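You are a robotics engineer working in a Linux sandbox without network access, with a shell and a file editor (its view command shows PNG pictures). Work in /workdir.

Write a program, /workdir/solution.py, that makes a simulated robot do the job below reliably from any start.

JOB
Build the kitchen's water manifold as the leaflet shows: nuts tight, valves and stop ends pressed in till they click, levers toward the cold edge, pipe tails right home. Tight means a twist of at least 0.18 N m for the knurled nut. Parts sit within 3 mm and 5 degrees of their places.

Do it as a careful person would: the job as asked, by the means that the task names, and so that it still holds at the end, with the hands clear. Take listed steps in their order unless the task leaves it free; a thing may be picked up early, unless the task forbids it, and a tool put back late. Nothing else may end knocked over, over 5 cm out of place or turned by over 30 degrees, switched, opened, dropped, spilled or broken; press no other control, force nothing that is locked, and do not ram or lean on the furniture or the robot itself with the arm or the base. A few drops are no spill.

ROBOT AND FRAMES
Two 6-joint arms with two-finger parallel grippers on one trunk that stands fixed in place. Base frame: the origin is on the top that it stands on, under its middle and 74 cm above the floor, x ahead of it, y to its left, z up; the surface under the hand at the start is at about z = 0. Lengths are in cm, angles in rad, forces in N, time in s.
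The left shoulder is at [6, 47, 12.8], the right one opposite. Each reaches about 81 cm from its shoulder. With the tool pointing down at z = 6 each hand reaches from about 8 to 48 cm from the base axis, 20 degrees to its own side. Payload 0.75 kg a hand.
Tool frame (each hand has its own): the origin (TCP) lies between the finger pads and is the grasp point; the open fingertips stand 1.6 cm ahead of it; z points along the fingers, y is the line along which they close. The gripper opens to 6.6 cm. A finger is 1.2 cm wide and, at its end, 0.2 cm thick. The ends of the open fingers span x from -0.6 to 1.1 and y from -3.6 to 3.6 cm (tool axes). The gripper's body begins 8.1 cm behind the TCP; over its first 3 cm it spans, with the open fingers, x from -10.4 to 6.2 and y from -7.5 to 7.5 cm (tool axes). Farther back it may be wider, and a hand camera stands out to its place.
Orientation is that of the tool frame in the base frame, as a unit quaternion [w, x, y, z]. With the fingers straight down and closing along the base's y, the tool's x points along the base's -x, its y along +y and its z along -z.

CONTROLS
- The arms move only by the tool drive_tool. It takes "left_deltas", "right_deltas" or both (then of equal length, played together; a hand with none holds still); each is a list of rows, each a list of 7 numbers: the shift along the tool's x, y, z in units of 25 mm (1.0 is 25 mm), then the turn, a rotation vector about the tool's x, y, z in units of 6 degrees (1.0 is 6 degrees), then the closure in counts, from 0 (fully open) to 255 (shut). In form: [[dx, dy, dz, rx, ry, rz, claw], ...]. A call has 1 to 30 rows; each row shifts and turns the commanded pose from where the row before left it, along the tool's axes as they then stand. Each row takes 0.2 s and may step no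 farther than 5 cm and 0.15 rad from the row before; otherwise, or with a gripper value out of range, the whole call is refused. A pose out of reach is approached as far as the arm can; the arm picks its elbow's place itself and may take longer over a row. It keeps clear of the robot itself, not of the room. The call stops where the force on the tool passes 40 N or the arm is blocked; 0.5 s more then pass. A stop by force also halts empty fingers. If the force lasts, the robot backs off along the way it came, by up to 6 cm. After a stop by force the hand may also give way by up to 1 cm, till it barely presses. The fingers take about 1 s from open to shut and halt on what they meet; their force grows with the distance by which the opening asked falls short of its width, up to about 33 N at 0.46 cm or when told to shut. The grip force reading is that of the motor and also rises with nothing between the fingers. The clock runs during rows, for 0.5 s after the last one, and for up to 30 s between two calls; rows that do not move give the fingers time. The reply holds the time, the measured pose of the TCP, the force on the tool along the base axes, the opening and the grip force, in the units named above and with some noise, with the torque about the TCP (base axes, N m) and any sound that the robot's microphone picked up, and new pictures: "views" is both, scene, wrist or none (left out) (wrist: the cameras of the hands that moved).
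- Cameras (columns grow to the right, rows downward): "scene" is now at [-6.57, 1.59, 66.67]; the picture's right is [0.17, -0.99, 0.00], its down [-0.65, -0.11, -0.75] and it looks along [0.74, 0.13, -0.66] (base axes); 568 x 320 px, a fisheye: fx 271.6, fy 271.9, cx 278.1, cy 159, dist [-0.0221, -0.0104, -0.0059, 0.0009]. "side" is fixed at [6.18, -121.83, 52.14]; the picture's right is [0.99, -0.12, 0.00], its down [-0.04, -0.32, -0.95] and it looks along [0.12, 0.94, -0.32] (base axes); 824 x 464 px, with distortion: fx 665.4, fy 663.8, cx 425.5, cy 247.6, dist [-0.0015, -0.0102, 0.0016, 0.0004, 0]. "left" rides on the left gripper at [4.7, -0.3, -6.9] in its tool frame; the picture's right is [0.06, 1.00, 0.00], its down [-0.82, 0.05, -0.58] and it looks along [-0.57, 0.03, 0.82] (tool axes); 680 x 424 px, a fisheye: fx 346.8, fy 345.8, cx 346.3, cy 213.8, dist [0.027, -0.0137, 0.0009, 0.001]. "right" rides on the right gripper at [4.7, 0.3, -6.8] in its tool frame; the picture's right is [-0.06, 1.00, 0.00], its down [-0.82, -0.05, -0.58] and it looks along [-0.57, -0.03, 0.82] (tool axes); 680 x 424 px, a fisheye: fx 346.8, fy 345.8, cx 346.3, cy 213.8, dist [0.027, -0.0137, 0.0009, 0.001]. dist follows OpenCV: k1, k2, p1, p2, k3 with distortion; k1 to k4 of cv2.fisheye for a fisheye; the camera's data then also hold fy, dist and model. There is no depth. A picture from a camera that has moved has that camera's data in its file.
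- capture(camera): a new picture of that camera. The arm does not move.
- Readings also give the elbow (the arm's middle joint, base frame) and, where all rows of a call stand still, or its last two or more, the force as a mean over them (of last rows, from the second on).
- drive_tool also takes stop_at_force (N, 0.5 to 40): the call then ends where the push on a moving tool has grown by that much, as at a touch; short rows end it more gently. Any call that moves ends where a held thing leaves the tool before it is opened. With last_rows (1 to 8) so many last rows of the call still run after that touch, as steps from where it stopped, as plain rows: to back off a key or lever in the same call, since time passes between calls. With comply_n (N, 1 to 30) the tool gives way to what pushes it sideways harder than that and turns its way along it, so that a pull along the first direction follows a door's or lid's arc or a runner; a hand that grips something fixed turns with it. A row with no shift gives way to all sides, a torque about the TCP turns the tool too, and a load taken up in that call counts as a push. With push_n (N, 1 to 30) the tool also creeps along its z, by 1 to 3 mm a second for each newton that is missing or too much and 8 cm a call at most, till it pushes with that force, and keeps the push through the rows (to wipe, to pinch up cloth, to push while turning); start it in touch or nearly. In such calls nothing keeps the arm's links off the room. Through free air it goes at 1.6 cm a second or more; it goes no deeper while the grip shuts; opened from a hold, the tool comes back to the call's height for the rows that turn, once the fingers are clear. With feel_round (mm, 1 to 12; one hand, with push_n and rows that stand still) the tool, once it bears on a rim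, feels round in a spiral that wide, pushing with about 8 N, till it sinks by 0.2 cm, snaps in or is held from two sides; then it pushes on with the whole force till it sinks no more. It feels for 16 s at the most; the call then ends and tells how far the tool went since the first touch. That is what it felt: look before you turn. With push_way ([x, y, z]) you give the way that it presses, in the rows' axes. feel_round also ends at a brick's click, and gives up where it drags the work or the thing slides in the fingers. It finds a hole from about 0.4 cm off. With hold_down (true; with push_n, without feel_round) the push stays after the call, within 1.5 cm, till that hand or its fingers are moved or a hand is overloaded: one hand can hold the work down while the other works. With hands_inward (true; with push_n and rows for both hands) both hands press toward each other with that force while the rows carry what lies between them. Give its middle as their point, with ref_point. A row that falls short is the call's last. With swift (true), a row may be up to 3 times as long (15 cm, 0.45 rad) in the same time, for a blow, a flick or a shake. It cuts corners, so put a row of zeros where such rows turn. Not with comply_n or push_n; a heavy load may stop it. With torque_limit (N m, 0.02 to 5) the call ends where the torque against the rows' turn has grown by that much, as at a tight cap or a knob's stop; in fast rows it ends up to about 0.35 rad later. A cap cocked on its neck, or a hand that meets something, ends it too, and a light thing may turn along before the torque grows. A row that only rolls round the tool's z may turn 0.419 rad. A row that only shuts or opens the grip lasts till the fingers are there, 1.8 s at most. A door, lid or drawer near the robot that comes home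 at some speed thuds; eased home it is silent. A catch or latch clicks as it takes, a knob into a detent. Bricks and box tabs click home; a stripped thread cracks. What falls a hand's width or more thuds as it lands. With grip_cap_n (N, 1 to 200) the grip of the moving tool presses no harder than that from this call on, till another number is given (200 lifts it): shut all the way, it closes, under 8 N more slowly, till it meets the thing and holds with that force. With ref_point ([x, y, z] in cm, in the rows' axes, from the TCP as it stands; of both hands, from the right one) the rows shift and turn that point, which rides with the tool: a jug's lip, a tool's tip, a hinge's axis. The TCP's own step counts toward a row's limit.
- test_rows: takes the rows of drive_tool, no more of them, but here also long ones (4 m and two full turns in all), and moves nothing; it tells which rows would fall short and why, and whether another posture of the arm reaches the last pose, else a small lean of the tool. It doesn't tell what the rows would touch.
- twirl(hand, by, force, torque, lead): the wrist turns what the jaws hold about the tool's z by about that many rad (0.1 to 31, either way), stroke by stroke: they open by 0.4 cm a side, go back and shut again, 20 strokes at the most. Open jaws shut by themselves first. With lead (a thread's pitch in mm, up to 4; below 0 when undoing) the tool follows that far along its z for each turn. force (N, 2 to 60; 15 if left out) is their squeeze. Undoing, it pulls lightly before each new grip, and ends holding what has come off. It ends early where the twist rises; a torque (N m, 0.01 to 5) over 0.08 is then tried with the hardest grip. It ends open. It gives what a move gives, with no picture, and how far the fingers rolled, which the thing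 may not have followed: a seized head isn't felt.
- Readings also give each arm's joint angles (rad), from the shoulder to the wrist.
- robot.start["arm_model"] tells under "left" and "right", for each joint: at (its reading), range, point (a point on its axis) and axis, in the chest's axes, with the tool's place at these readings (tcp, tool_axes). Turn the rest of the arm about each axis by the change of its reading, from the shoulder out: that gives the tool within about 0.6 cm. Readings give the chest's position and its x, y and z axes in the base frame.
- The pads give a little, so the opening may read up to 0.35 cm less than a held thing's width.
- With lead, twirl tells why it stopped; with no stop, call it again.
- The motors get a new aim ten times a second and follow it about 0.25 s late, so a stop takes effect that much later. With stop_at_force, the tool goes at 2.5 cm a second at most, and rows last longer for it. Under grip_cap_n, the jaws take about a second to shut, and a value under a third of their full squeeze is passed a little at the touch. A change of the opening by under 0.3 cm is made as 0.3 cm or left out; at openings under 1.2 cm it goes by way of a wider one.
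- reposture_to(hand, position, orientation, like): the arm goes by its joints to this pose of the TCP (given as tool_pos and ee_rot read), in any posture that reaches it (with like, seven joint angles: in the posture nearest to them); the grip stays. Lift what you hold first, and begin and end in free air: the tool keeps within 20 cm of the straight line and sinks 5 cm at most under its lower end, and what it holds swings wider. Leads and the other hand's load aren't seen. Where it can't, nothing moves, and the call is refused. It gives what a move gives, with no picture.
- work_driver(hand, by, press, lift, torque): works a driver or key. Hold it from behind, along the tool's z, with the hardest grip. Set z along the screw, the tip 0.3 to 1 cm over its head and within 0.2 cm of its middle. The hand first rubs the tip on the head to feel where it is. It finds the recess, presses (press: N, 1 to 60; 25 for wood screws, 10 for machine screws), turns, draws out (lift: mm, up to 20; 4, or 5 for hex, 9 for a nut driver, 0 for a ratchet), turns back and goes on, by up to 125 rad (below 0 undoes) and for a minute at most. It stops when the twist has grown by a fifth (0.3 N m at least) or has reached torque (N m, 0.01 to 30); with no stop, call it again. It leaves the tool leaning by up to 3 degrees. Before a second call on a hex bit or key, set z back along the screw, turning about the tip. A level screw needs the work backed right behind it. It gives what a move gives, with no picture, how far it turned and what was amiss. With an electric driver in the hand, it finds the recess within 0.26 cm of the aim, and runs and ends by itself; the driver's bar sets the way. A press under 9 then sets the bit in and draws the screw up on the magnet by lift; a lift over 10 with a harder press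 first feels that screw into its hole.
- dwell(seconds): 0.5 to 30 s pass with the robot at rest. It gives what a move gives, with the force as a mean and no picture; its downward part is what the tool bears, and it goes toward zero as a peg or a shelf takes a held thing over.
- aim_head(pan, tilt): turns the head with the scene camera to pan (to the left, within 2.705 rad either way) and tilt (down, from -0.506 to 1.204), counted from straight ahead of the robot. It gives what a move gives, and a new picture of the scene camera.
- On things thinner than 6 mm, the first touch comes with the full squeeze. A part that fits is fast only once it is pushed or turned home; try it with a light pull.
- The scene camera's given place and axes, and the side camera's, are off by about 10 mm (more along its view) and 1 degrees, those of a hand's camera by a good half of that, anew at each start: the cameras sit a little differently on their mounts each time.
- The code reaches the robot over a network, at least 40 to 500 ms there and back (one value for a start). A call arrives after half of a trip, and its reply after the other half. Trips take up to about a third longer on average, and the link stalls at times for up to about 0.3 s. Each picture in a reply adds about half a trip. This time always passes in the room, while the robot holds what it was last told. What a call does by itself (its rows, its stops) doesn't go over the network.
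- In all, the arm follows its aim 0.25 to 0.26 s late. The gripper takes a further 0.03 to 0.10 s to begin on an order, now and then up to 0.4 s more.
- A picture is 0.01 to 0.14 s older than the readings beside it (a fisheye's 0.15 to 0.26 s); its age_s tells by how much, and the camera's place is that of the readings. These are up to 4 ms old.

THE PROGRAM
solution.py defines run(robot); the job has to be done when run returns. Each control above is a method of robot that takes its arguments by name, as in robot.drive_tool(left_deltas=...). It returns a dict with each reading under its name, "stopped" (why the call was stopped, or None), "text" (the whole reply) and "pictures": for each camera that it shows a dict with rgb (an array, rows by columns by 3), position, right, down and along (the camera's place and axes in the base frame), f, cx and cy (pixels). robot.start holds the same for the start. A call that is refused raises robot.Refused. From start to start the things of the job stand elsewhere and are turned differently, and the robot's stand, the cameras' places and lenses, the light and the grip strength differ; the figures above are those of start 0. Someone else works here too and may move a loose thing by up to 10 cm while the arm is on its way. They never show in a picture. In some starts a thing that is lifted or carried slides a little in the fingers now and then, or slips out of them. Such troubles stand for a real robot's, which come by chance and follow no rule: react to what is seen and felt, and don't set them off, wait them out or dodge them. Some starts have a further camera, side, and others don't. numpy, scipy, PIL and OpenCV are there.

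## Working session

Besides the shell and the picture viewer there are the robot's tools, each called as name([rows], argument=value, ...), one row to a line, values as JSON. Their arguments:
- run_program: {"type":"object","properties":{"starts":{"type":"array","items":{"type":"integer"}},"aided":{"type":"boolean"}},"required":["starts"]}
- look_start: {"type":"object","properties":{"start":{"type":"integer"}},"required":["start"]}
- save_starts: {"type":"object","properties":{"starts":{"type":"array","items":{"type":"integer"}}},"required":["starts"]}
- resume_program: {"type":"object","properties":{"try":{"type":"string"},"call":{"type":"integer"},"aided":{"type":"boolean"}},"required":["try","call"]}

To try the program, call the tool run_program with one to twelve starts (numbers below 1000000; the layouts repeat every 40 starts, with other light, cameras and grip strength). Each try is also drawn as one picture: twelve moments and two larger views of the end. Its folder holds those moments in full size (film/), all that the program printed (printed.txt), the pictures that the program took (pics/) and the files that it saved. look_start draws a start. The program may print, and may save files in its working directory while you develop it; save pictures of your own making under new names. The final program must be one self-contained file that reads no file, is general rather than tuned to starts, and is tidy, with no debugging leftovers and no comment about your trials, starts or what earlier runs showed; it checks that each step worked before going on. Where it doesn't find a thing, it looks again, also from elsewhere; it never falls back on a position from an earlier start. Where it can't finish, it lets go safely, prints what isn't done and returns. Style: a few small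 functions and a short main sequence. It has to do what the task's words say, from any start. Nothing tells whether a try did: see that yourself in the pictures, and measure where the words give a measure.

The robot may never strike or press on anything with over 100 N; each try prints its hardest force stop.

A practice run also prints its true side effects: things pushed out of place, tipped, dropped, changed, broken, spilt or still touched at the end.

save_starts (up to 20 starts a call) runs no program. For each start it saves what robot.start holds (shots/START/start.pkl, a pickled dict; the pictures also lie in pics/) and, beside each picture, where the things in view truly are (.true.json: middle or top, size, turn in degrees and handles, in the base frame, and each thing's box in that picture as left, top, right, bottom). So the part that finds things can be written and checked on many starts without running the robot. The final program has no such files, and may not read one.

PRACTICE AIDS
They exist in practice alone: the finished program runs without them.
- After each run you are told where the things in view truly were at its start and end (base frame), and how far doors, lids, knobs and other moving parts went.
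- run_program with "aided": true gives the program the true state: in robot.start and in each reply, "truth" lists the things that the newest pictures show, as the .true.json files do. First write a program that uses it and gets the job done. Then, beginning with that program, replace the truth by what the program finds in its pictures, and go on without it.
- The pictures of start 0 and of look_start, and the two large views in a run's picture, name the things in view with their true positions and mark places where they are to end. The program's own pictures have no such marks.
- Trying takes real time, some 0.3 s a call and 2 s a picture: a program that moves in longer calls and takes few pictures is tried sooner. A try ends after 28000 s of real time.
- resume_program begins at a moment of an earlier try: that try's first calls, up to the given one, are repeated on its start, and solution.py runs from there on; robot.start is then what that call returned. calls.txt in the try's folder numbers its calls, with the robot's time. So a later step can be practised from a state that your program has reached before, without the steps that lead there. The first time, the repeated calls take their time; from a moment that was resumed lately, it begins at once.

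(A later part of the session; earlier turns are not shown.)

View /workdir/runs/036_start261/film.png

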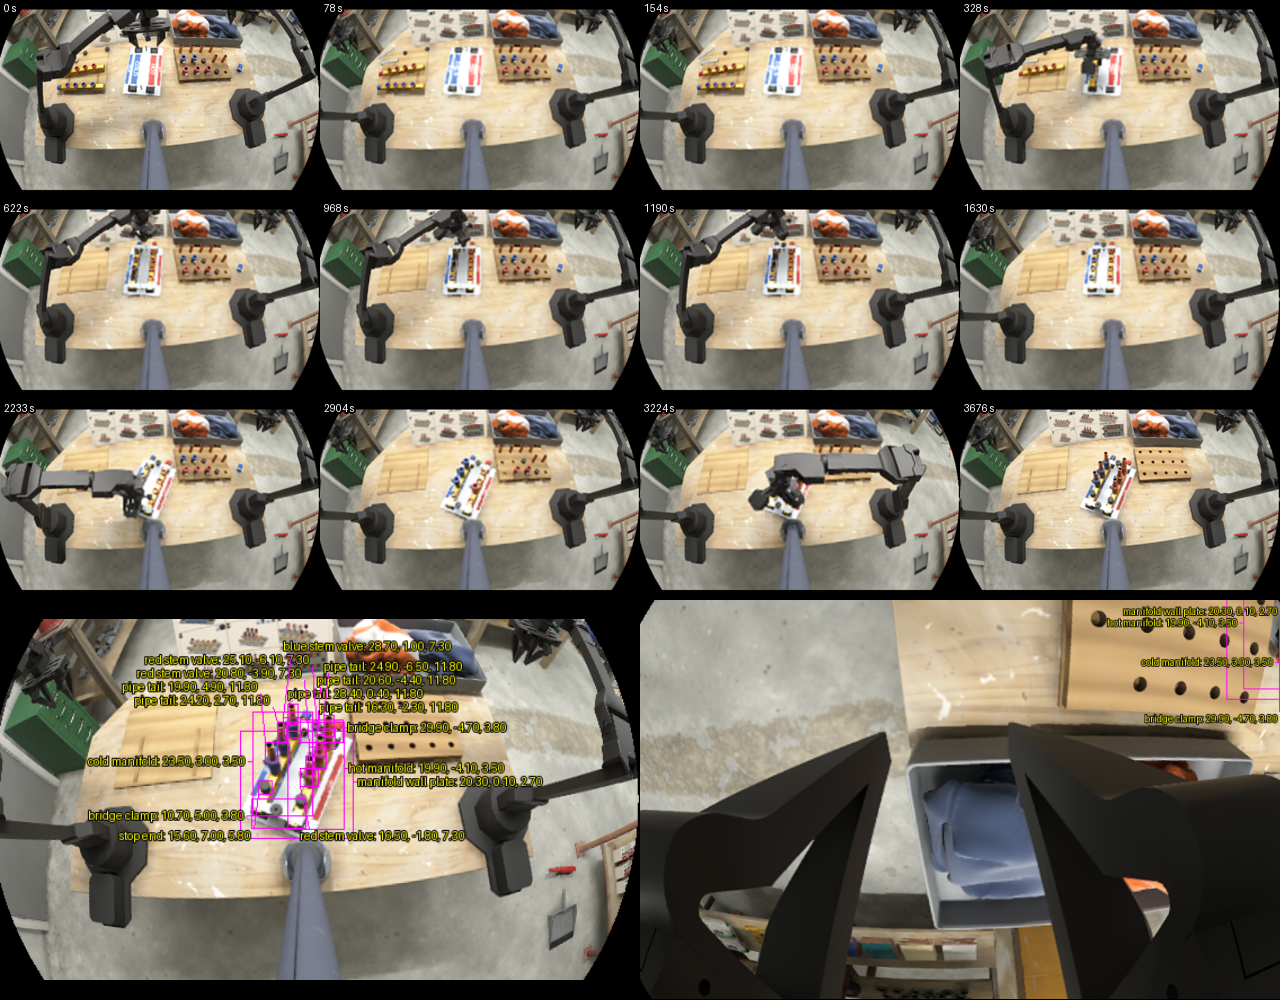

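```bash
cd /workdir; wc -l src/*.py; cat src/i_plan.py
```

```text
   74 src/a_geom.py
  121 src/b_shapes.py
   86 src/c_parts.py
  211 src/d_sight.py
  230 src/e_arm.py
   88 src/f_calib.py
   91 src/g_kinds.py
  243 src/h_bench.py
  125 src/i_plan.py
  327 src/j_moves.py
  240 src/k_job.py
    2 src/z_main.py
 1838 total
# ---------------------------------------------------------------- planning

REGRIP, DETOUR = 2.0, 11.0
HUBS = np.array([shift(x, 0, 22) @ turn(*spin) for x in (22, 32) for spin in Rotation.random(150, 1).as_rotvec()])


def other(bench, arm):
    return bench.arms[arm is bench.arms[0]]


def jostling(*holds):
    """A price that grows as two hands with these holds come near each other, also on their way in and out."""
    price = 0
    for still, moving in holds, holds[::-1]:
        points = np.vstack([apply(moving["pose"] @ shift(z=-back), hand_points(moving["width"] + spare))
                            for back, spare in ((0, 0), (0, SPARE), (1.3, SPARE), (4, SPARE), (8, SPARE))])
        for solids, least, ample in (fingers(still["width"]), 0.2, 1), (HAND_BODY, 1.8, 3.5):
            free = Thing("hand", solids, still["pose"]).distance(points).min()
            price = max(price, np.interp(free, (least, ample), (1.2, 0), left=np.inf))
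    return price


class Route:
    """Prices the ways of a part to one of its targets: straight, by way of a stand on which it is gripped anew,
    and by way of the other hand. After repeated mishaps the prices vary at random, so that other ways get tried."""

    def __init__(self, bench, part, targets):
        self.bench, self.part, self.kind, self.targets = bench, part, KINDS[part.name], targets
        self.relief = Relief(bench.obstacles(part))
        self.stands = bench.stands(self.kind, self.relief)
        self.whim = 0.5 * max(0, bench.failures - 1)

    def end_on(self, holds):
        """Whether the hand's camera looks so nearly along a peg that it cannot tell how the peg leans."""
        eyes = holds["pose"][:, :3, :3] @ CAMERA + holds["pose"][:, :3, 3]
        return (unit(eyes - self.part.high * UP)[:, 2] > 0.94) & (self.part.name in PEG_FEET)

    def effort(self, arm, poses, holds, in_air=False):
        """How awkward it is for the hand to have the part at each pose with each hold; infinite where it cannot."""
        tools = poses[:, None] @ holds["pose"]
        lean = np.arccos(np.clip(-tools[..., 2, 2], -1, 1))
        if in_air:
            room = np.minimum(arm.room(tools, self.part), arm.room(tools @ shift(z=-8), self.part))
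            able, costs = (room > 0.1) & (arm.sign * tools[..., 1, 2] < -0.3), 0.2 * lean
        else:
            room = np.minimum(arm.room(tools, self.part), arm.room(shift(z=2.5) @ tools, self.part))
            able, costs = (room > 0) & (lean < 0.8) & ~self.end_on(holds), lean + 3 * lean ** 2
        costs += np.interp(room, (0, 0.15, 0.35), (1.6, 0.4, 0)) + 0.02 * abs(arm.joints_for(tools)[..., 5]) + holds["price"]
        costs += self.whim * np.random.random(costs.shape)
        for width in set(holds["width"]):
            some = able & (holds["width"] == width)
            costs[some] += self.relief.crowding(tools[some], hand_points(width + SPARE))
        return np.where(able, costs, np.inf)

    def final_effort(self, arm, holds):
        """The effort at the targets. A nut has to be held along its axis, and should lean as little as can be."""
        costs = self.effort(arm, self.targets, holds)
        if self.kind.name != "nut":
            return costs
        lean = np.arccos(np.minimum(self.targets[:, 2, 2, None], 1))
        return np.where(holds["pose"][:, 2, 2] > -0.99, np.inf, 2 * costs + 22 * lean)

    @cached_property
    def stand_costs(self):
        costs = np.full(len(self.stands), np.inf)
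        for arm in self.bench.arms:
            onward = self.final_effort(arm, self.kind.holds).min(0)
            able = np.isfinite(onward)
            costs = np.minimum(costs, (self.effort(arm, self.stands, self.kind.holds[able]) + onward[able]).min(1, initial=np.inf))
        return costs + REGRIP

    def set_down(self, arm, holds, by_stand):
        """For each hold the least cost to the end, and the place where the hand then sets the part down."""
        places, costs = self.targets, self.final_effort(arm, holds)
        if by_stand:
            useful = np.argsort(self.stand_costs)[:150]
            places = np.concatenate([places, self.stands[useful]])
            costs = np.vstack([costs, self.effort(arm, self.stands[useful], holds) + self.stand_costs[useful, None]])
        return costs.min(0), places[costs.argmin(0)]

    @cache
    def takings(self, taker):
        onward = self.set_down(taker, self.kind.holds, True)[0]
        holds = self.kind.holds[np.isfinite(onward)]
        return holds, self.effort(taker, HUBS, holds, True) + onward[np.isfinite(onward)]

    def pass_on(self, arm, hold):
        """The least cost to the end by way of the other hand, with the hub where they meet and that hand's hold."""
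        holds, costs = self.takings(other(self.bench, arm))
        costs, best = costs + self.effort(arm, HUBS, hold[None], True) + REGRIP, (np.inf, None, None)
        for k in np.argsort(costs.min(0)):
            hub = costs[:, k].argmin()
            if costs[hub, k] < best[0]:
                best = min(best, (costs[hub, k] + jostling(hold, holds[k]), HUBS[hub], holds[k]), key=lambda way: way[0])
        return best

    def cheapest(self, offers):
        """Of the offers, each an arm with holds and their costs so far, the best: its cost, arm and hold,
        where to bring the part, and the other hand's hold if that is to take it there."""
        best = (np.inf,)
        for regrips in 0, 1:
            for arm, holds, costs in offers:
                if len(holds) and best[0] > regrips * REGRIP + costs.min():
                    onward, places = self.set_down(arm, holds, regrips > 0)
                    k = (costs + onward).argmin()
                    best = min(best, (costs[k] + onward[k], arm, holds[k], places[k], None), key=lambda plan: plan[0])
        for arm, holds, costs in offers:
            for k in np.argsort(costs)[:12]:
                if best[0] > 2 * REGRIP + costs[k]:
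                    onward, hub, taken = self.pass_on(arm, holds[k])
                    best = min(best, (costs[k] + onward, arm, holds[k], hub, taken), key=lambda plan: plan[0])
        return best

    def plan(self):
        """The best plan for the part as it rests or is held. Where it has no other, it names no place:
        the part is then to be laid down somewhere else first."""
        offers = [(arm, np.array([(arm.hold, arm.width, 0)], HOLD), np.zeros(1))
                  for arm in self.bench.arms if arm.held is self.part]
        for arm in [] if offers else self.bench.arms:
            costs = self.effort(arm, self.part.pose[None], self.kind.holds)[0]
            offers.append((arm, self.kind.holds[np.isfinite(costs)], costs[np.isfinite(costs)]))
        detours = [(DETOUR + costs.min(), arm, holds[costs.argmin()], None, None) for arm, holds, costs in offers if len(holds)]
        return min(self.cheapest(offers), *detours, (np.inf,), key=lambda plan: plan[0])
```

```bash
cd /workdir; cat src/k_job.py src/z_main.py
```

```text
# ---------------------------------------------------------------- the job

PATIENCE, NUT_POST = 9, 2.3


def targets(bench, seat, part):
    """The poses in which the part fits the seat. A nut may start with a slight lean."""
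    pose, leans = bench.seat_pose(seat), [np.eye(4)]
    for arm in bench.arms if seat.name == "nut" else []:
        axis = np.cross(unit((inv(pose) @ shift(*arm.shoulder))[:3, 3] * (1, 1, 0)), -UP)
        leans += [turn(*axis * angle * DEG) for angle in (2, 4, 6)]
    poses = np.concatenate([pose @ lean @ KINDS[seat.name].symmetry for lean in leans])
    return poses[[np.argmin([norm(gap(pose, part.pose)) for pose in poses])]] if bench.seat_of(part) else poses


def choose(bench):
    """The next seat and its part: one that has entered its seat, one that is in hand, or the easiest to bring."""
    parts, costs = [arm.held for arm in bench.arms if arm.held] or bench.loose, {}
    for part in filter(bench.seat_of, parts):
        return bench.seat_of(part), part
    for seat in bench.due_seats():
        if min(costs.values(), default=np.inf) > 2 * REGRIP:
            costs |= {(seat, part): Route(bench, part, targets(bench, seat, part)).plan()[0]
                      for part in parts if part.name == seat.name}
    if min(costs.values(), default=np.inf) == np.inf:
        raise Mishap(f"no {bench.due_seats()[0].name} is to be had")
    return min(costs, key=costs.get)


def free_rolls(bench, arm, tool):
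    """The ends of the longest roll that the hand can make about its axis without coming near anything."""
    relief, now = Relief(bench.obstacles(arm.held)), arm.wound(arm.joints_for(tool))
    rolls = np.linspace(-2.8, 2.8, 57)
    free = [relief.headroom(apply(tool @ turn(z=roll - now), skin(HAND_BODY, 1.5)), 0.9).min() > 0 for roll in rolls]
    first, last = max(np.flatnonzero(np.diff(np.r_[0, free, 0])).reshape(-1, 2), key=np.ptp, default=(0, 0))
    if last - first < 5:
        raise Mishap("there is no room to turn the nut")
    return rolls[first], rolls[last - 1]


def proves_tight(arm):
    """Turns on by tiny steps, and tells whether the twist stays well above what is asked."""
    twists = [0, 0]
    while len(twists) < 18 and min(twists[-2:]) < 0.34:
        arm.nudge(0.025)
        twists.append(arm.twist)
    note("  twists", np.array(twists), arm.opening)
    return np.minimum(twists[1:], twists[:-1]).max() > 0.26


def start_nut(bench, arm, seat, place, first, last):
    """Sets the held nut on its stud and turns it about its own axis till it has caught. Returns its true place."""
    for _ in range(3):
        place = place @ turn(z=arm.wound(arm.joints_for(place @ arm.hold)) - first)
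        place = enter(bench, arm, place, bench.assembly(), seat.force, seat.short)
        goal = place @ arm.hold
        arm.move(shift(*(arm.pose - goal)[:3, 3] - 0.3 * UP) @ goal)
        arm.wind(last, inv(arm.hold)[:3, 3], torque_limit=0.15)
        if withstands_pull(arm):
            return place
        arm.move(shift(z=2) @ arm.pose, pace=1.0)
    raise Mishap("the nut does not catch the thread")


def flank(arm, post):
    """Brings the open fingers round the nut: low enough to hold it, and clear of the clamp under it."""
    post = post @ turn(z=arm.wound(arm.joints) - arm.wound(arm.joints_for(post))) @ shift(-0.1)
    for _ in range(4):
        miss = (arm.pose - post)[:3, 3]
        note("  flank", miss)
        if norm(miss[:2]) < 0.27 and abs(miss[2]) < 0.22:
            return
        arm.settle(post, UP, 0.15, slack=0.15)
        arm.bear(0)
    if abs(arm.pose - post)[2, 3] > 0.35:
        raise Mishap("the fingers do not come round the nut")


def drawn_in(arm, post):
    """Slackens the arm that grips the nut. Returns the post, moved to where the fingers have drawn the hand."""
    arm.bear(0)
    if abs(arm.opening + 0.08 - arm.width) > 0.22:
        raise Mishap("the fingers are not on the nut")
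    closing = arm.pose[:3, 1]
    return shift(*closing * (closing @ (arm.pose - post)[:3, 3])) @ post


def screw_on(bench, arm, seat, place):
    """Turns the held nut down, stroke by stroke, till it is tight right from the start of a stroke."""
    first, last = free_rolls(bench, arm, place @ arm.hold)
    if not (bench.seat_of(arm.held) and withstands_pull(arm)):
        place = start_nut(bench, arm, seat, place, first, last)
    arm.held.pose, arm.held = shift(z=0.4) @ bench.seat_pose(seat), None
    post = place @ hand_pose((0, 0, NUT_POST), 0)
    for _ in range(int(80 / (last - first)) + 3):
        post = drawn_in(arm, post)
        arm.grip(arm.width + 1.5 * SPARE)
        flank(arm, post)
        arm.wind(first)
        flank(arm, post)
        arm.grip(0)
        post = drawn_in(arm, post)
        stopped = arm.wind(last, torque_limit=0.12) or arm.twist > 0.17
        note("  stroke", (arm.pose - post)[:3, 3], (post - place)[:2, 3], arm.twist, arm.opening, stopped, arm.wound(arm.joints) - first)
        if stopped and arm.wound(arm.joints) < first + 0.6 and proves_tight(arm):
            return
    raise Mishap("the nut does not get tight")


def bed(bench, arm, seat, place):
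    """Lowers a manifold into its cradles clear of their high end wall, and then slides it up to that wall."""
    goal = enter(bench, arm, place @ shift(-0.3), bench.assembly(), seat.force, seat.short) @ shift(0.5) @ arm.hold
    for _ in range(3):
        arm.bear(0)
        arm.move(shift(z=min(0.2, arm.pose[2, 3] - goal[2, 3])) @ goal, pace=0.2)
        sink(arm, goal, seat.force)
        if gap(goal @ inv(arm.hold), arm.held.pose)[3] > -0.25:
            break


def put_in(bench, arm, seat, place):
    """Lets the held part down into its seat, or sets it right if it has entered that already."""
    if bench.seat_of(arm.held):
        sink(arm, place @ arm.hold, seat.force)
    else:
        place = enter(bench, arm, place, bench.assembly(), seat.force, seat.short)
    if seat.step >= PUSH_FITS:
        shove(arm, place @ arm.hold, 34 if seat.step in CLICKING else 25)


def press_home(bench, arm, seat, part):
    """Presses on the part's rim with both fingertips."""
    tool, top = arm.pose_at(arm.aim), apply(part.pose, (0, 0, part.high[2]))
    tip, proud = np.subtract(TIP, (np.clip(6 * tool[2, 0], -0.45, 0.45), 0, 0)), part.pose[2, 3] - seat.z
    goal = shift(*top - proud * UP - apply(tool, tip)) @ tool
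    arm.grip(1.2 if seat.name == "pipe" else 1.7)
    arm.settle(shift(z=proud + 0.8) @ goal, UP, 0.1, tip)
    sink(arm, goal, 8)
    shove(arm, goal)
    arm.bear(0)
    arm.move(shift(z=proud + 0.8) @ goal, pace=0.6)
    arm.grip(part.high[0] * 2 + SPARE)
    part.pose = bench.seat_pose(seat)


def inspect(bench, seat, part, view):
    """Finds how the part sits in its seat; returns how far it is off its place."""
    bench.locate([*bench.assembly(), part], view)
    seen = best_fit(part, view, bench.things(part), (0.02, 0.02, 0.03, 0.5, 0.5, 0.3), part.pose)
    if seen.support < 0.35 or not bench.seat_of(seen):
        raise Mishap(f"the {part.name} is not in its seat")
    part.pose = seen.pose @ lever_turn(seen, view, bench.things(part))
    miss = gap(bench.seat_pose(seat), part.pose)
    note("RESULT", *seat[1:4], seen.support, seen.seen, miss / U)
    return miss


def is_home(bench, arm, seat, part, pressed_hard):
    """Draws the hand back from the part that it has let go, and tells whether that is right down in its seat."""
    place = bench.seat_pose(seat)
    part.pose = shift(z=np.clip(part.pose[2, 3] - place[2, 3], 0, 1)) @ place
    arm.move(arm.pose_at(arm.aim) @ shift(z=-6.5), rest=2, views="wrist")
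    miss = inspect(bench, seat, part, View(arm))
    looks_home = miss[5] + abs(miss[1]) * part.high[0] < seat.high
    return Arm.clicked or looks_home and pressed_hard if seat.step in CLICKING else looks_home


def is_square(bench, seat, part):
    if "valve" in part.name:
        inspect(bench, seat, part, from_cold_edge(bench, part))
    return abs(gap(bench.seat_pose(seat), part.pose)[2]) < 3 * DEG or len(KINDS[part.name].symmetry) > 2


def seat_part(bench, seat, part):
    arm, place = carry(bench, part, targets(bench, seat, part))
    {1: bed, NUTS: screw_on}.get(seat.step, put_in)(bench, arm, seat, place)
    release(arm, 2.5 * way_up(arm.pose))
    for presses in range(3):
        if is_home(bench, arm, seat, part, presses == 2):
            return
        if seat.step < PUSH_FITS or presses == 2:
            raise Mishap(f"the {part.name} is not home")
        press_home(bench, arm, seat, part)


def install(bench):
    seat, part = choose(bench)
    bench.latest = part
    for _ in range(3):
        seat_part(bench, seat, part)
        if is_square(bench, seat, part):
            return bench.accept(seat, part)
    raise Mishap(f"the {part.name} is not square")


def clear_hands(bench, keep):
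    """Draws the hands back from the work. A part that is not in a seat is kept in hand, or else laid down."""
    for arm in sorted(bench.arms, key=lambda arm: bool(arm.held)):
        if arm.held and not bench.seat_of(arm.held):
            arm.bear(0)
            arm.move(shift(z=3) @ arm.pose, pace=1.0)
            if keep:
                continue
            lay_down(bench, arm)
        elif not arm.at_home():
            arm.width = max(arm.opening, arm.width * bool(arm.held))
            release(arm, -9 * arm.pose[:3, 2])
        travel(bench, arm, arm.home)


def work(bench):
    """Gets ready, as far as that is needed at first or after a mishap, and fits the next part."""
    if bench.failures:
        clear_hands(bench, keep=bench.failures % 4)
    if not bench.plate:
        bench.plate = calibrate(bench.arms)
        calibrated(bench)
    if not bench.rack or bench.failures and not any(arm.held for arm in bench.arms):
        survey(bench)
        checkpoint(bench)
    install(bench)


def build(bench):
    setbacks = Mishap, bench.arms[0].robot.Refused, ValueError, cv2.error
    while len(bench.fitted) < len(SEATS) and bench.failures < PATIENCE:
        try:
            work(bench)
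            bench.failures = 0
        except setbacks as setback:
            print("Trying again:", setback)
            note("MISHAP", setback, "" if isinstance(setback, Mishap) else traceback.format_exc())
            bench.failures += 1
        checkpoint(bench)
    with suppress(*setbacks):
        clear_hands(bench, keep=False)
    left = [seat.name for seat in SEATS if seat not in bench.fitted]
    print("Not fitted: " + ", ".join(left) if left else "The manifold is built.")


def run(robot):
    build(Bench([Arm(robot, "left"), Arm(robot, "right")]))
```

```bash
cd /workdir; cat src/j_moves.py
```

```text
# ---------------------------------------------------------------- moves

SLIPS = [shift(x, 0, z) @ turn(y=angle * DEG) for x, z in ((0, 0), (0.7, 0), (-0.7, 0), (0, 0.7), (0, -0.7))
         for angle in range(-48, 49, 12)]
TRIES = [(0, 0), (0, 0), (0.16, 0), (-0.16, 0), (0, 0.14), (0, -0.14), (0.32, 0), (-0.32, 0)]


def bulk(arm):
    """Points of the hand and of what it holds, in the tool's frame."""
    points = hand_points(round(arm.opening * 2) / 2)
    return np.vstack([points, apply(inv(arm.hold), KINDS[arm.held.name].points)]) if arm.held else points


def travel(bench, arm, goal, **options):
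    """Goes to the goal, or as little above it as need be, by a short way that keeps clear of everything."""
    def lifted(pose, height, hub=None):
        x, y, z = pose[:3, 3]
        return arm.within_reach(shift(*np.subtract(hub or (x, y), (x, y)), max(0, height - z)) @ pose)

    def price(path):
        poses = np.array([arm.pose_at(q) for q in path])
        headroom = relief.headroom(points @ poses[:, :3, :3].swapaxes(1, 2) + poses[:, None, :3, 3], 1.8).min(1)
        return len(path) + 10 * np.maximum(0, 1.5 - headroom).sum() + 500 * max(0, -0.05 - arm.room(poses).min())

    relief, points, start = Relief(bench.obstacles(arm.held)), bulk(arm), arm.pose_at(arm.aim)
    goal = arm.within_reach(goal)
    goal = lifted(goal, goal[2, 3] + min(6, 0.7 - relief.headroom(apply(goal, points), 0.6).min()))
    arm.align()
    arm.trim = np.zeros(6)
    paths = [arm.path([lifted(start, height), *(lifted(end, height, hub) for end in (start, goal) if hub),
                       lifted(goal, height), goal])
             for hub in (None, (30, 18 * arm.sign)) for height in (0, 12, 15, 18, 21, 24, 28)]
    note("  travel", arm.side, goal[:3, 3], np.argmin([price(p) for p in paths]), min(map(price, paths)))
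    arm.follow(min(paths, key=price), **options)


def look(bench, arm, goal):
    travel(bench, arm, goal, rest=2, views="wrist")
    return View(arm)


def check_hold(bench, arm, view):
    """Learns from the view how the held part sits in the fingers, in which it may have slid or swung. Returns whether
    it has done so. A small shift along the line of sight alone is not believed, as one view tells distance poorly."""
    pad, part = arm.pose @ shift(*PAD), arm.held
    seen = best_fit(part, view, bench.things(part), (0.01, 0.04, 0.02, 0.3, 0.05, 0.3), pad,
                    pad @ SLIPS @ inv(pad) @ part.pose, 0.33 if part.name == "nut" else 0.55)
    slip = gap(pad, seen.pose @ inv(part.pose) @ pad)
    note("  held", seen.support, seen.seen, slip / U)
    sight, moved = unit(middle(part) - view.pose[:3, 3]), middle(seen) - middle(part)
    if norm(np.cross(moved, sight)) < 0.15 and norm(moved) < 0.5:
        seen.pose = shift(*-(moved @ sight) * sight) @ seen.pose
    part.pose = seen.pose @ lever_turn(seen, view, bench.things(part))
    arm.hold = inv(part.pose) @ arm.pose
    return norm(slip[:3]) > 5 * DEG or norm(slip[3:]) > 0.6


def from_cold_edge(bench, valve):
    """A view of a seated valve in which its lever shows against its body."""
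    ahead = heading(bench.plate.pose[:, 1])
    ways = np.array(list(product((0, -0.35, 0.35), (0, -0.25, 0.25), (0, 0.25, 0.5))))
    goals = np.array([facing(middle(valve), ahead + swing, 0.15 - back, 17, roll, 0.34 + back) for swing, roll, back in ways])
    prices = abs(ways).sum(1) + Relief(bench.obstacles()).crowding(goals, hand_points(FULL_OPENING))
    prices = np.array([prices + 10 * np.maximum(0, 0.15 - arm.room(goals)) + 0.3 * arm.at_home() for arm in bench.arms])
    side, way = np.unravel_index(prices.argmin(), prices.shape)
    note("  cold edge", side, ways[way], prices.min())
    take_turn(bench, bench.arms[side])
    travel(bench, bench.arms[side], goals[way])
    bench.arms[side].grip(FULL_OPENING, views="wrist")
    return View(bench.arms[side])


def survey(bench):
    """Looks over the whole bench, after repeated mishaps from other places than before, and round the part
    that was handled last."""
    views = []
    for arm in bench.arms:
        arm.grip(FULL_OPENING)
        lookouts = [(lookout, np.array([7, 7, 50]) * (bench.failures > 1)) for lookout in LOOKOUTS[arm.side]]
        lookouts += [((*middle(bench.latest)[:2], azimuth), (3, 3, 40)) for azimuth in (-120, 0, 120) if bench.latest]
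        for lookout, spread in lookouts:
            spots = lookout + np.random.uniform(-1, 1, (20, 3)) * spread
            goals = np.array([arm.within_reach(facing(np.array([x, y, 0]), azimuth * DEG, 0.1, 34)) for x, y, azimuth in spots])
            ease = np.minimum(arm.room(goals), 0.15) * (goals[:, 0, 3] > CLEAR_OF_TRUNK)
            if ease.max() > 0:
                views.append(look(bench, arm, goals[ease.argmax()]))
        travel(bench, arm, arm.home)
    bench.recognise(views)


def way_up(tool):
    """The steepest way along the pads."""
    return unit(UP - tool[2, 1] * tool[:3, 1])


def aloof(tool):
    """A pose that is clear of a part between the fingers, and has it in view."""
    return shift(*2.5 * way_up(tool)) @ tool @ shift(z=-6.5)


def grasp(arm, part, hold, way):
    """Comes to the part against the way and grips it."""
    tool, width = part.pose @ hold["pose"], hold["width"]
    depth = ((apply(part.pose, KINDS[part.name].points) - apply(tool, TIP)) @ way).max()
    above = shift(*np.clip(depth + 0.6, 2.5, 4.2) * way) @ tool
    arm.grip(width + SPARE)
    arm.settle(above if arm.room(above) > -0.03 else shift(*2.5 * way) @ tool, way, 0.12)
    arm.move(tool, pace=0.5)
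    short = way @ (arm.pose - tool)[:3, 3]
    if short > 0.12 and arm.force @ way < 12:
        arm.move(shift(*-short * way) @ tool)
    if arm.force @ way > 12:
        arm.bear(0)
    miss = gap(tool, arm.pose)
    arm.grip(0)
    note("  gripped", arm.opening, miss / U, gap(tool, arm.pose) / U, arm.force)
    if abs(arm.opening + 0.1 - width) > 0.4:
        arm.grip(max(width, arm.opening) + SPARE)
        raise Mishap(f"the fingers missed the {part.name}")
    arm.held, arm.hold, arm.width = part, hold["pose"] @ step(miss * (0, 1, 0, 1, 0, 1)), width


def release(arm, way):
    arm.bear(0)
    arm.held = None
    arm.grip(arm.width + SPARE)
    arm.move(shift(*way) @ arm.pose_at(arm.aim), pace=1.0)


def take_turn(bench, arm):
    """Sends the other arm home."""
    idle = other(bench, arm)
    if not idle.at_home():
        travel(bench, idle, idle.home)


def lookalikes(part):
    """Poses in which a part may truly rest when it seems from afar to rest as it does, and the support that rules them out."""
    if part.name in ("nut", "stop end"):
        spins = [np.eye(4), turn(x=np.pi),
                 *(turn(z=yaw) @ turn(y=tilt) for yaw in turns(30) for tilt in (np.pi / 2, ON_BOSS))]
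        return [shift(*middle(part) + (x, y, 0)) @ spin @ shift(z=-part.high[2] / 2)
                for spin in spins for x, y in product((-0.4, 0.4), repeat=2)], 0.7
    poses = [part.pose @ shift(x) for x in np.arange(-part.high[0], part.high[0] + 0.1, 1.2)]
    return poses + [part.pose @ overturned(2.3)] * (part.name == "clamp"), 0.88


def spot(bench, arm, part, hold):
    """Looks at the part from where the hand is about to take it, and learns how it truly rests."""
    take_turn(bench, arm)
    arm.grip(hold["width"] + 2.5)
    view, seat = look(bench, arm, aloof(part.pose @ hold["pose"])), bench.seat_of(part)
    seen = best_fit(part, view, bench.things(part), (0.03, 0.03, 0.01 if seat else 0.2, 0.6, 0.6, 0.12),
                    shift(*middle(part)), *() if seat else lookalikes(part))
    note("  spot", part.name, seen.support, seen.seen, gap(shift(*middle(part)), seen.pose @ inv(part.pose) @ shift(*middle(part))) / U)
    if seen.support < 0.42 or norm(middle(seen) - middle(part)) > 1.5:
        raise Mishap(f"the {part.name} is not where it was")
    part.pose = seen.pose if seat else seen.pose @ lever_turn(seen, view, bench.things(part))


def pick(route, arm, hold):
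    """Grips the part and lifts it, unless it is one that is screwed or pushed in and has entered its seat.
    Returns False instead if a close look shows that the hold is much worse than planned."""
    part, planned = route.part, route.effort(arm, route.part.pose[None], hold[None])
    spot(route.bench, arm, part, hold)
    if route.effort(arm, part.pose[None], hold[None]) > planned + 1.2 + route.whim:
        note("  replan", planned, route.effort(arm, part.pose[None], hold[None]))
        return False
    seat = route.bench.seat_of(part)
    grasp(arm, part, hold, way_up(part.pose @ hold["pose"]))
    if not seat or seat.step < NUTS:
        arm.move(shift(z=2.5) @ part.pose @ arm.hold, pace=0.6)
    return True


def hand_over(bench, giver, hub, hold):
    part, taker = giver.held, other(bench, giver)
    take_turn(bench, giver)
    if check_hold(bench, giver, look(bench, giver, hub @ giver.hold)):
        return
    taker.grip(hold["width"] + 2.5)
    travel(bench, taker, part.pose @ hold["pose"] @ shift(z=-12))
    taker.move(part.pose @ hold["pose"] @ shift(z=-6), rest=2, views="wrist")
    view, others = View(taker), [Thing("fingers", fingers(giver.opening), giver.pose)]
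    seen = fit(part, [view], others, [0.04] * 3 + [0.5] * 3, 1.0)
    note("  offered", seen.support, seen.seen, gap(part.pose, seen.pose) / U)
    part.pose = seen.pose @ lever_turn(seen, view, others)
    grasp(taker, part, hold, -(part.pose @ hold["pose"])[:3, 2])
    release(giver, -9 * giver.pose[:3, 2])
    travel(bench, giver, giver.home)


def sink(arm, goal, force):
    """Lets the hand down toward the goal till it sticks and bears this force, or is pushed aside. It goes by steps
    and, once it meets resistance, by pressing. Returns its height above the goal."""
    start, height, stride = arm.pose, arm.pose[2, 3] - goal[2, 3], 0.55
    while height > -0.8 and norm((arm.pose - start)[:2, 3]) < 0.45 and arm.press <= force + 10:
        if arm.press:
            arm.bear(arm.press)
        else:
            arm.glide(arm.joints_for(shift(z=height - stride) @ goal))
        before, height = height, arm.pose[2, 3] - goal[2, 3]
        stuck = before - height < 0.1
        note("  lower", float(arm.press), gap(goal @ inv(arm.hold), arm.held.pose) / U if arm.held else gap(goal, arm.pose) / U, arm.force, "snap" * arm.clicked)
        if stuck and arm.force[2] > force:
            break
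        if arm.press:
            arm.press += 4 * stuck
        elif arm.force[2] > (7 if stuck else 12) or stride > 1.2:
            arm.aim, arm.press = arm.joints, 8
        else:
            stride += 0.25 * stuck
    return height


def shove(arm, goal, most=34):
    """Presses straight down, harder step by step, till there is a click or the force reads more than the most.
    A stop by force ends that too; it is a mishap only if it has made the hand draw its part out again."""
    try:
        for force in range(19, 41, 3):
            if Arm.clicked or norm(arm.force) > most or arm.pose[2, 3] < goal[2, 3] - 0.7:
                return
            arm.bear(force)
            note("  poke", float(arm.press), (arm.pose - goal)[:3, 3], arm.force, arm.clicked, "held" * bool(arm.held))
    except Mishap:
        if arm.held and arm.pose[2, 3] > goal[2, 3] + 1.2:
            raise


def withstands_pull(arm):
    """Tells whether the held part stays down under a light pull."""
    arm.bear(0)
    limit = arm.pose[2, 3] + 0.4
    for _ in range(2):
        if arm.pose[2, 3] < limit:
            arm.bear(-8)
            note("  pull", arm.pose[2, 3] - limit + 0.4, arm.force)
    stays = arm.pose[2, 3] < limit
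    arm.bear(0)
    return stays


def take_aim(bench, arm, place, site):
    """Checks the hold and the site in the newest picture; returns where the place truly is."""
    view = View(arm)
    if check_hold(bench, arm, view):
        raise Mishap(f"the {arm.held.name} has slid in the fingers")
    return bench.centred(bench.locate(site, view) @ place, site, view) if site else place


def confirm_entry(bench, arm, place, short):
    """Makes sure that a part has gone down into its bore with the hand, and has not given way in the fingers."""
    if arm.held.name in PEG_FEET and not Arm.clicked:
        arm.grip(0, views="wrist")
        if check_hold(bench, arm, View(arm)):
            miss = gap(place, arm.held.pose)
            if norm(miss[:2]) > 0.2 or miss[5] > short + 0.3:
                raise Mishap(f"the {arm.held.name} has given way in the fingers")


def enter(bench, arm, place, site, force, short):
    """Brings the held part down to its place in the site, the things that are to take it, till it is at most
    this much short of it. It aims anew whenever it lands on a rim. Returns the true place."""
    entry = max(0, -Relief(bench.obstacles(arm.held)).headroom(apply(place, KINDS[arm.held.name].points), 0.45).min())
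    Arm.clicked = False
    look(bench, arm, shift(z=entry + 1) @ place @ arm.hold @ shift(-1.5, 0, -3.5))
    place = take_aim(bench, arm, place, site)
    arm.move(shift(z=entry + 2.7) @ place @ arm.hold, pace=1.5)
    for offset in TRIES:
        arm.move(shift(z=entry + 0.8) @ place @ arm.hold, pace=0.6, rest=1, views="wrist")
        place = take_aim(bench, arm, place, site)
        aside = shift(*turn(z=heading(arm.pose[:, 0]))[:2, :2] @ offset)
        goal = aside @ place @ arm.hold
        arm.settle(shift(z=entry + 0.7) @ goal, UP, 0.08, inv(arm.hold)[:3, 3])
        if -0.8 < sink(arm, goal, force) < short:
            confirm_entry(bench, arm, place, short)
            return aside @ place
        arm.bear(0)
        arm.move(shift(z=max(1.5, goal[2, 3] + entry + 0.8 - arm.pose[2, 3])) @ arm.pose, pace=0.6)
    raise Mishap(f"the {arm.held.name} does not go in")


def set_aside(bench, arm, place):
    part = arm.held
    place = enter(bench, arm, place, [bench.rack] if part.name in PEG_FEET else [], 7, 0.7)
    release(arm, 2.5 * way_up(arm.pose))
    part.pose = place
    arm.move(arm.pose_at(arm.aim) @ shift(z=-5))


def lay_down(bench, arm):
    """Lets go of the held part just above a bare spot of the bench, with as much room round it as can be had."""
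    part, tool, relief = arm.held, hand_pose((0, 0, 0), 0), Relief(bench.obstacles(arm.held))
    tool[2, 3] = 0.3 - apply(tool, bulk(arm))[:, 2].min()
    for margin in 6, 3, 1.5:
        goals = bench.bare_spots(apply(tool, bulk(arm)), relief, margin) @ tool
        if arm.room(goals).max(initial=0) > 0.1:
            goal = goals[arm.room(goals).argmax()]
            travel(bench, arm, shift(z=3) @ goal)
            arm.move(goal, pace=0.5)
            break
    release(arm, 6 * UP)
    part.pose = shift(z=-lowest(part)) @ part.pose


def carry(bench, part, targets):
    """Gets the part into a hand that can bring it to one of the targets; returns that arm and target."""
    for _ in range(8):
        route = Route(bench, part, targets)
        cost, *plan = route.plan()
        if cost == np.inf:
            break
        arm, hold, place, taken = plan
        note("plan", part.name, cost, arm.side, "lean", place is None or np.arccos(-(place @ hold["pose"])[2, 2]) / DEG, place is None or place[:3, 3], taken is not None)
        if arm.held is not part and not pick(route, arm, hold):
            continue
        if place is None:
            lay_down(bench, arm)
        elif taken is not None:
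            hand_over(bench, arm, place, taken)
        elif norm(place[:3, 3] - targets[0, :3, 3]) > 0.1:
            set_aside(bench, arm, place)
        else:
            return arm, place
    raise Mishap(f"the {part.name} is out of reach")
```

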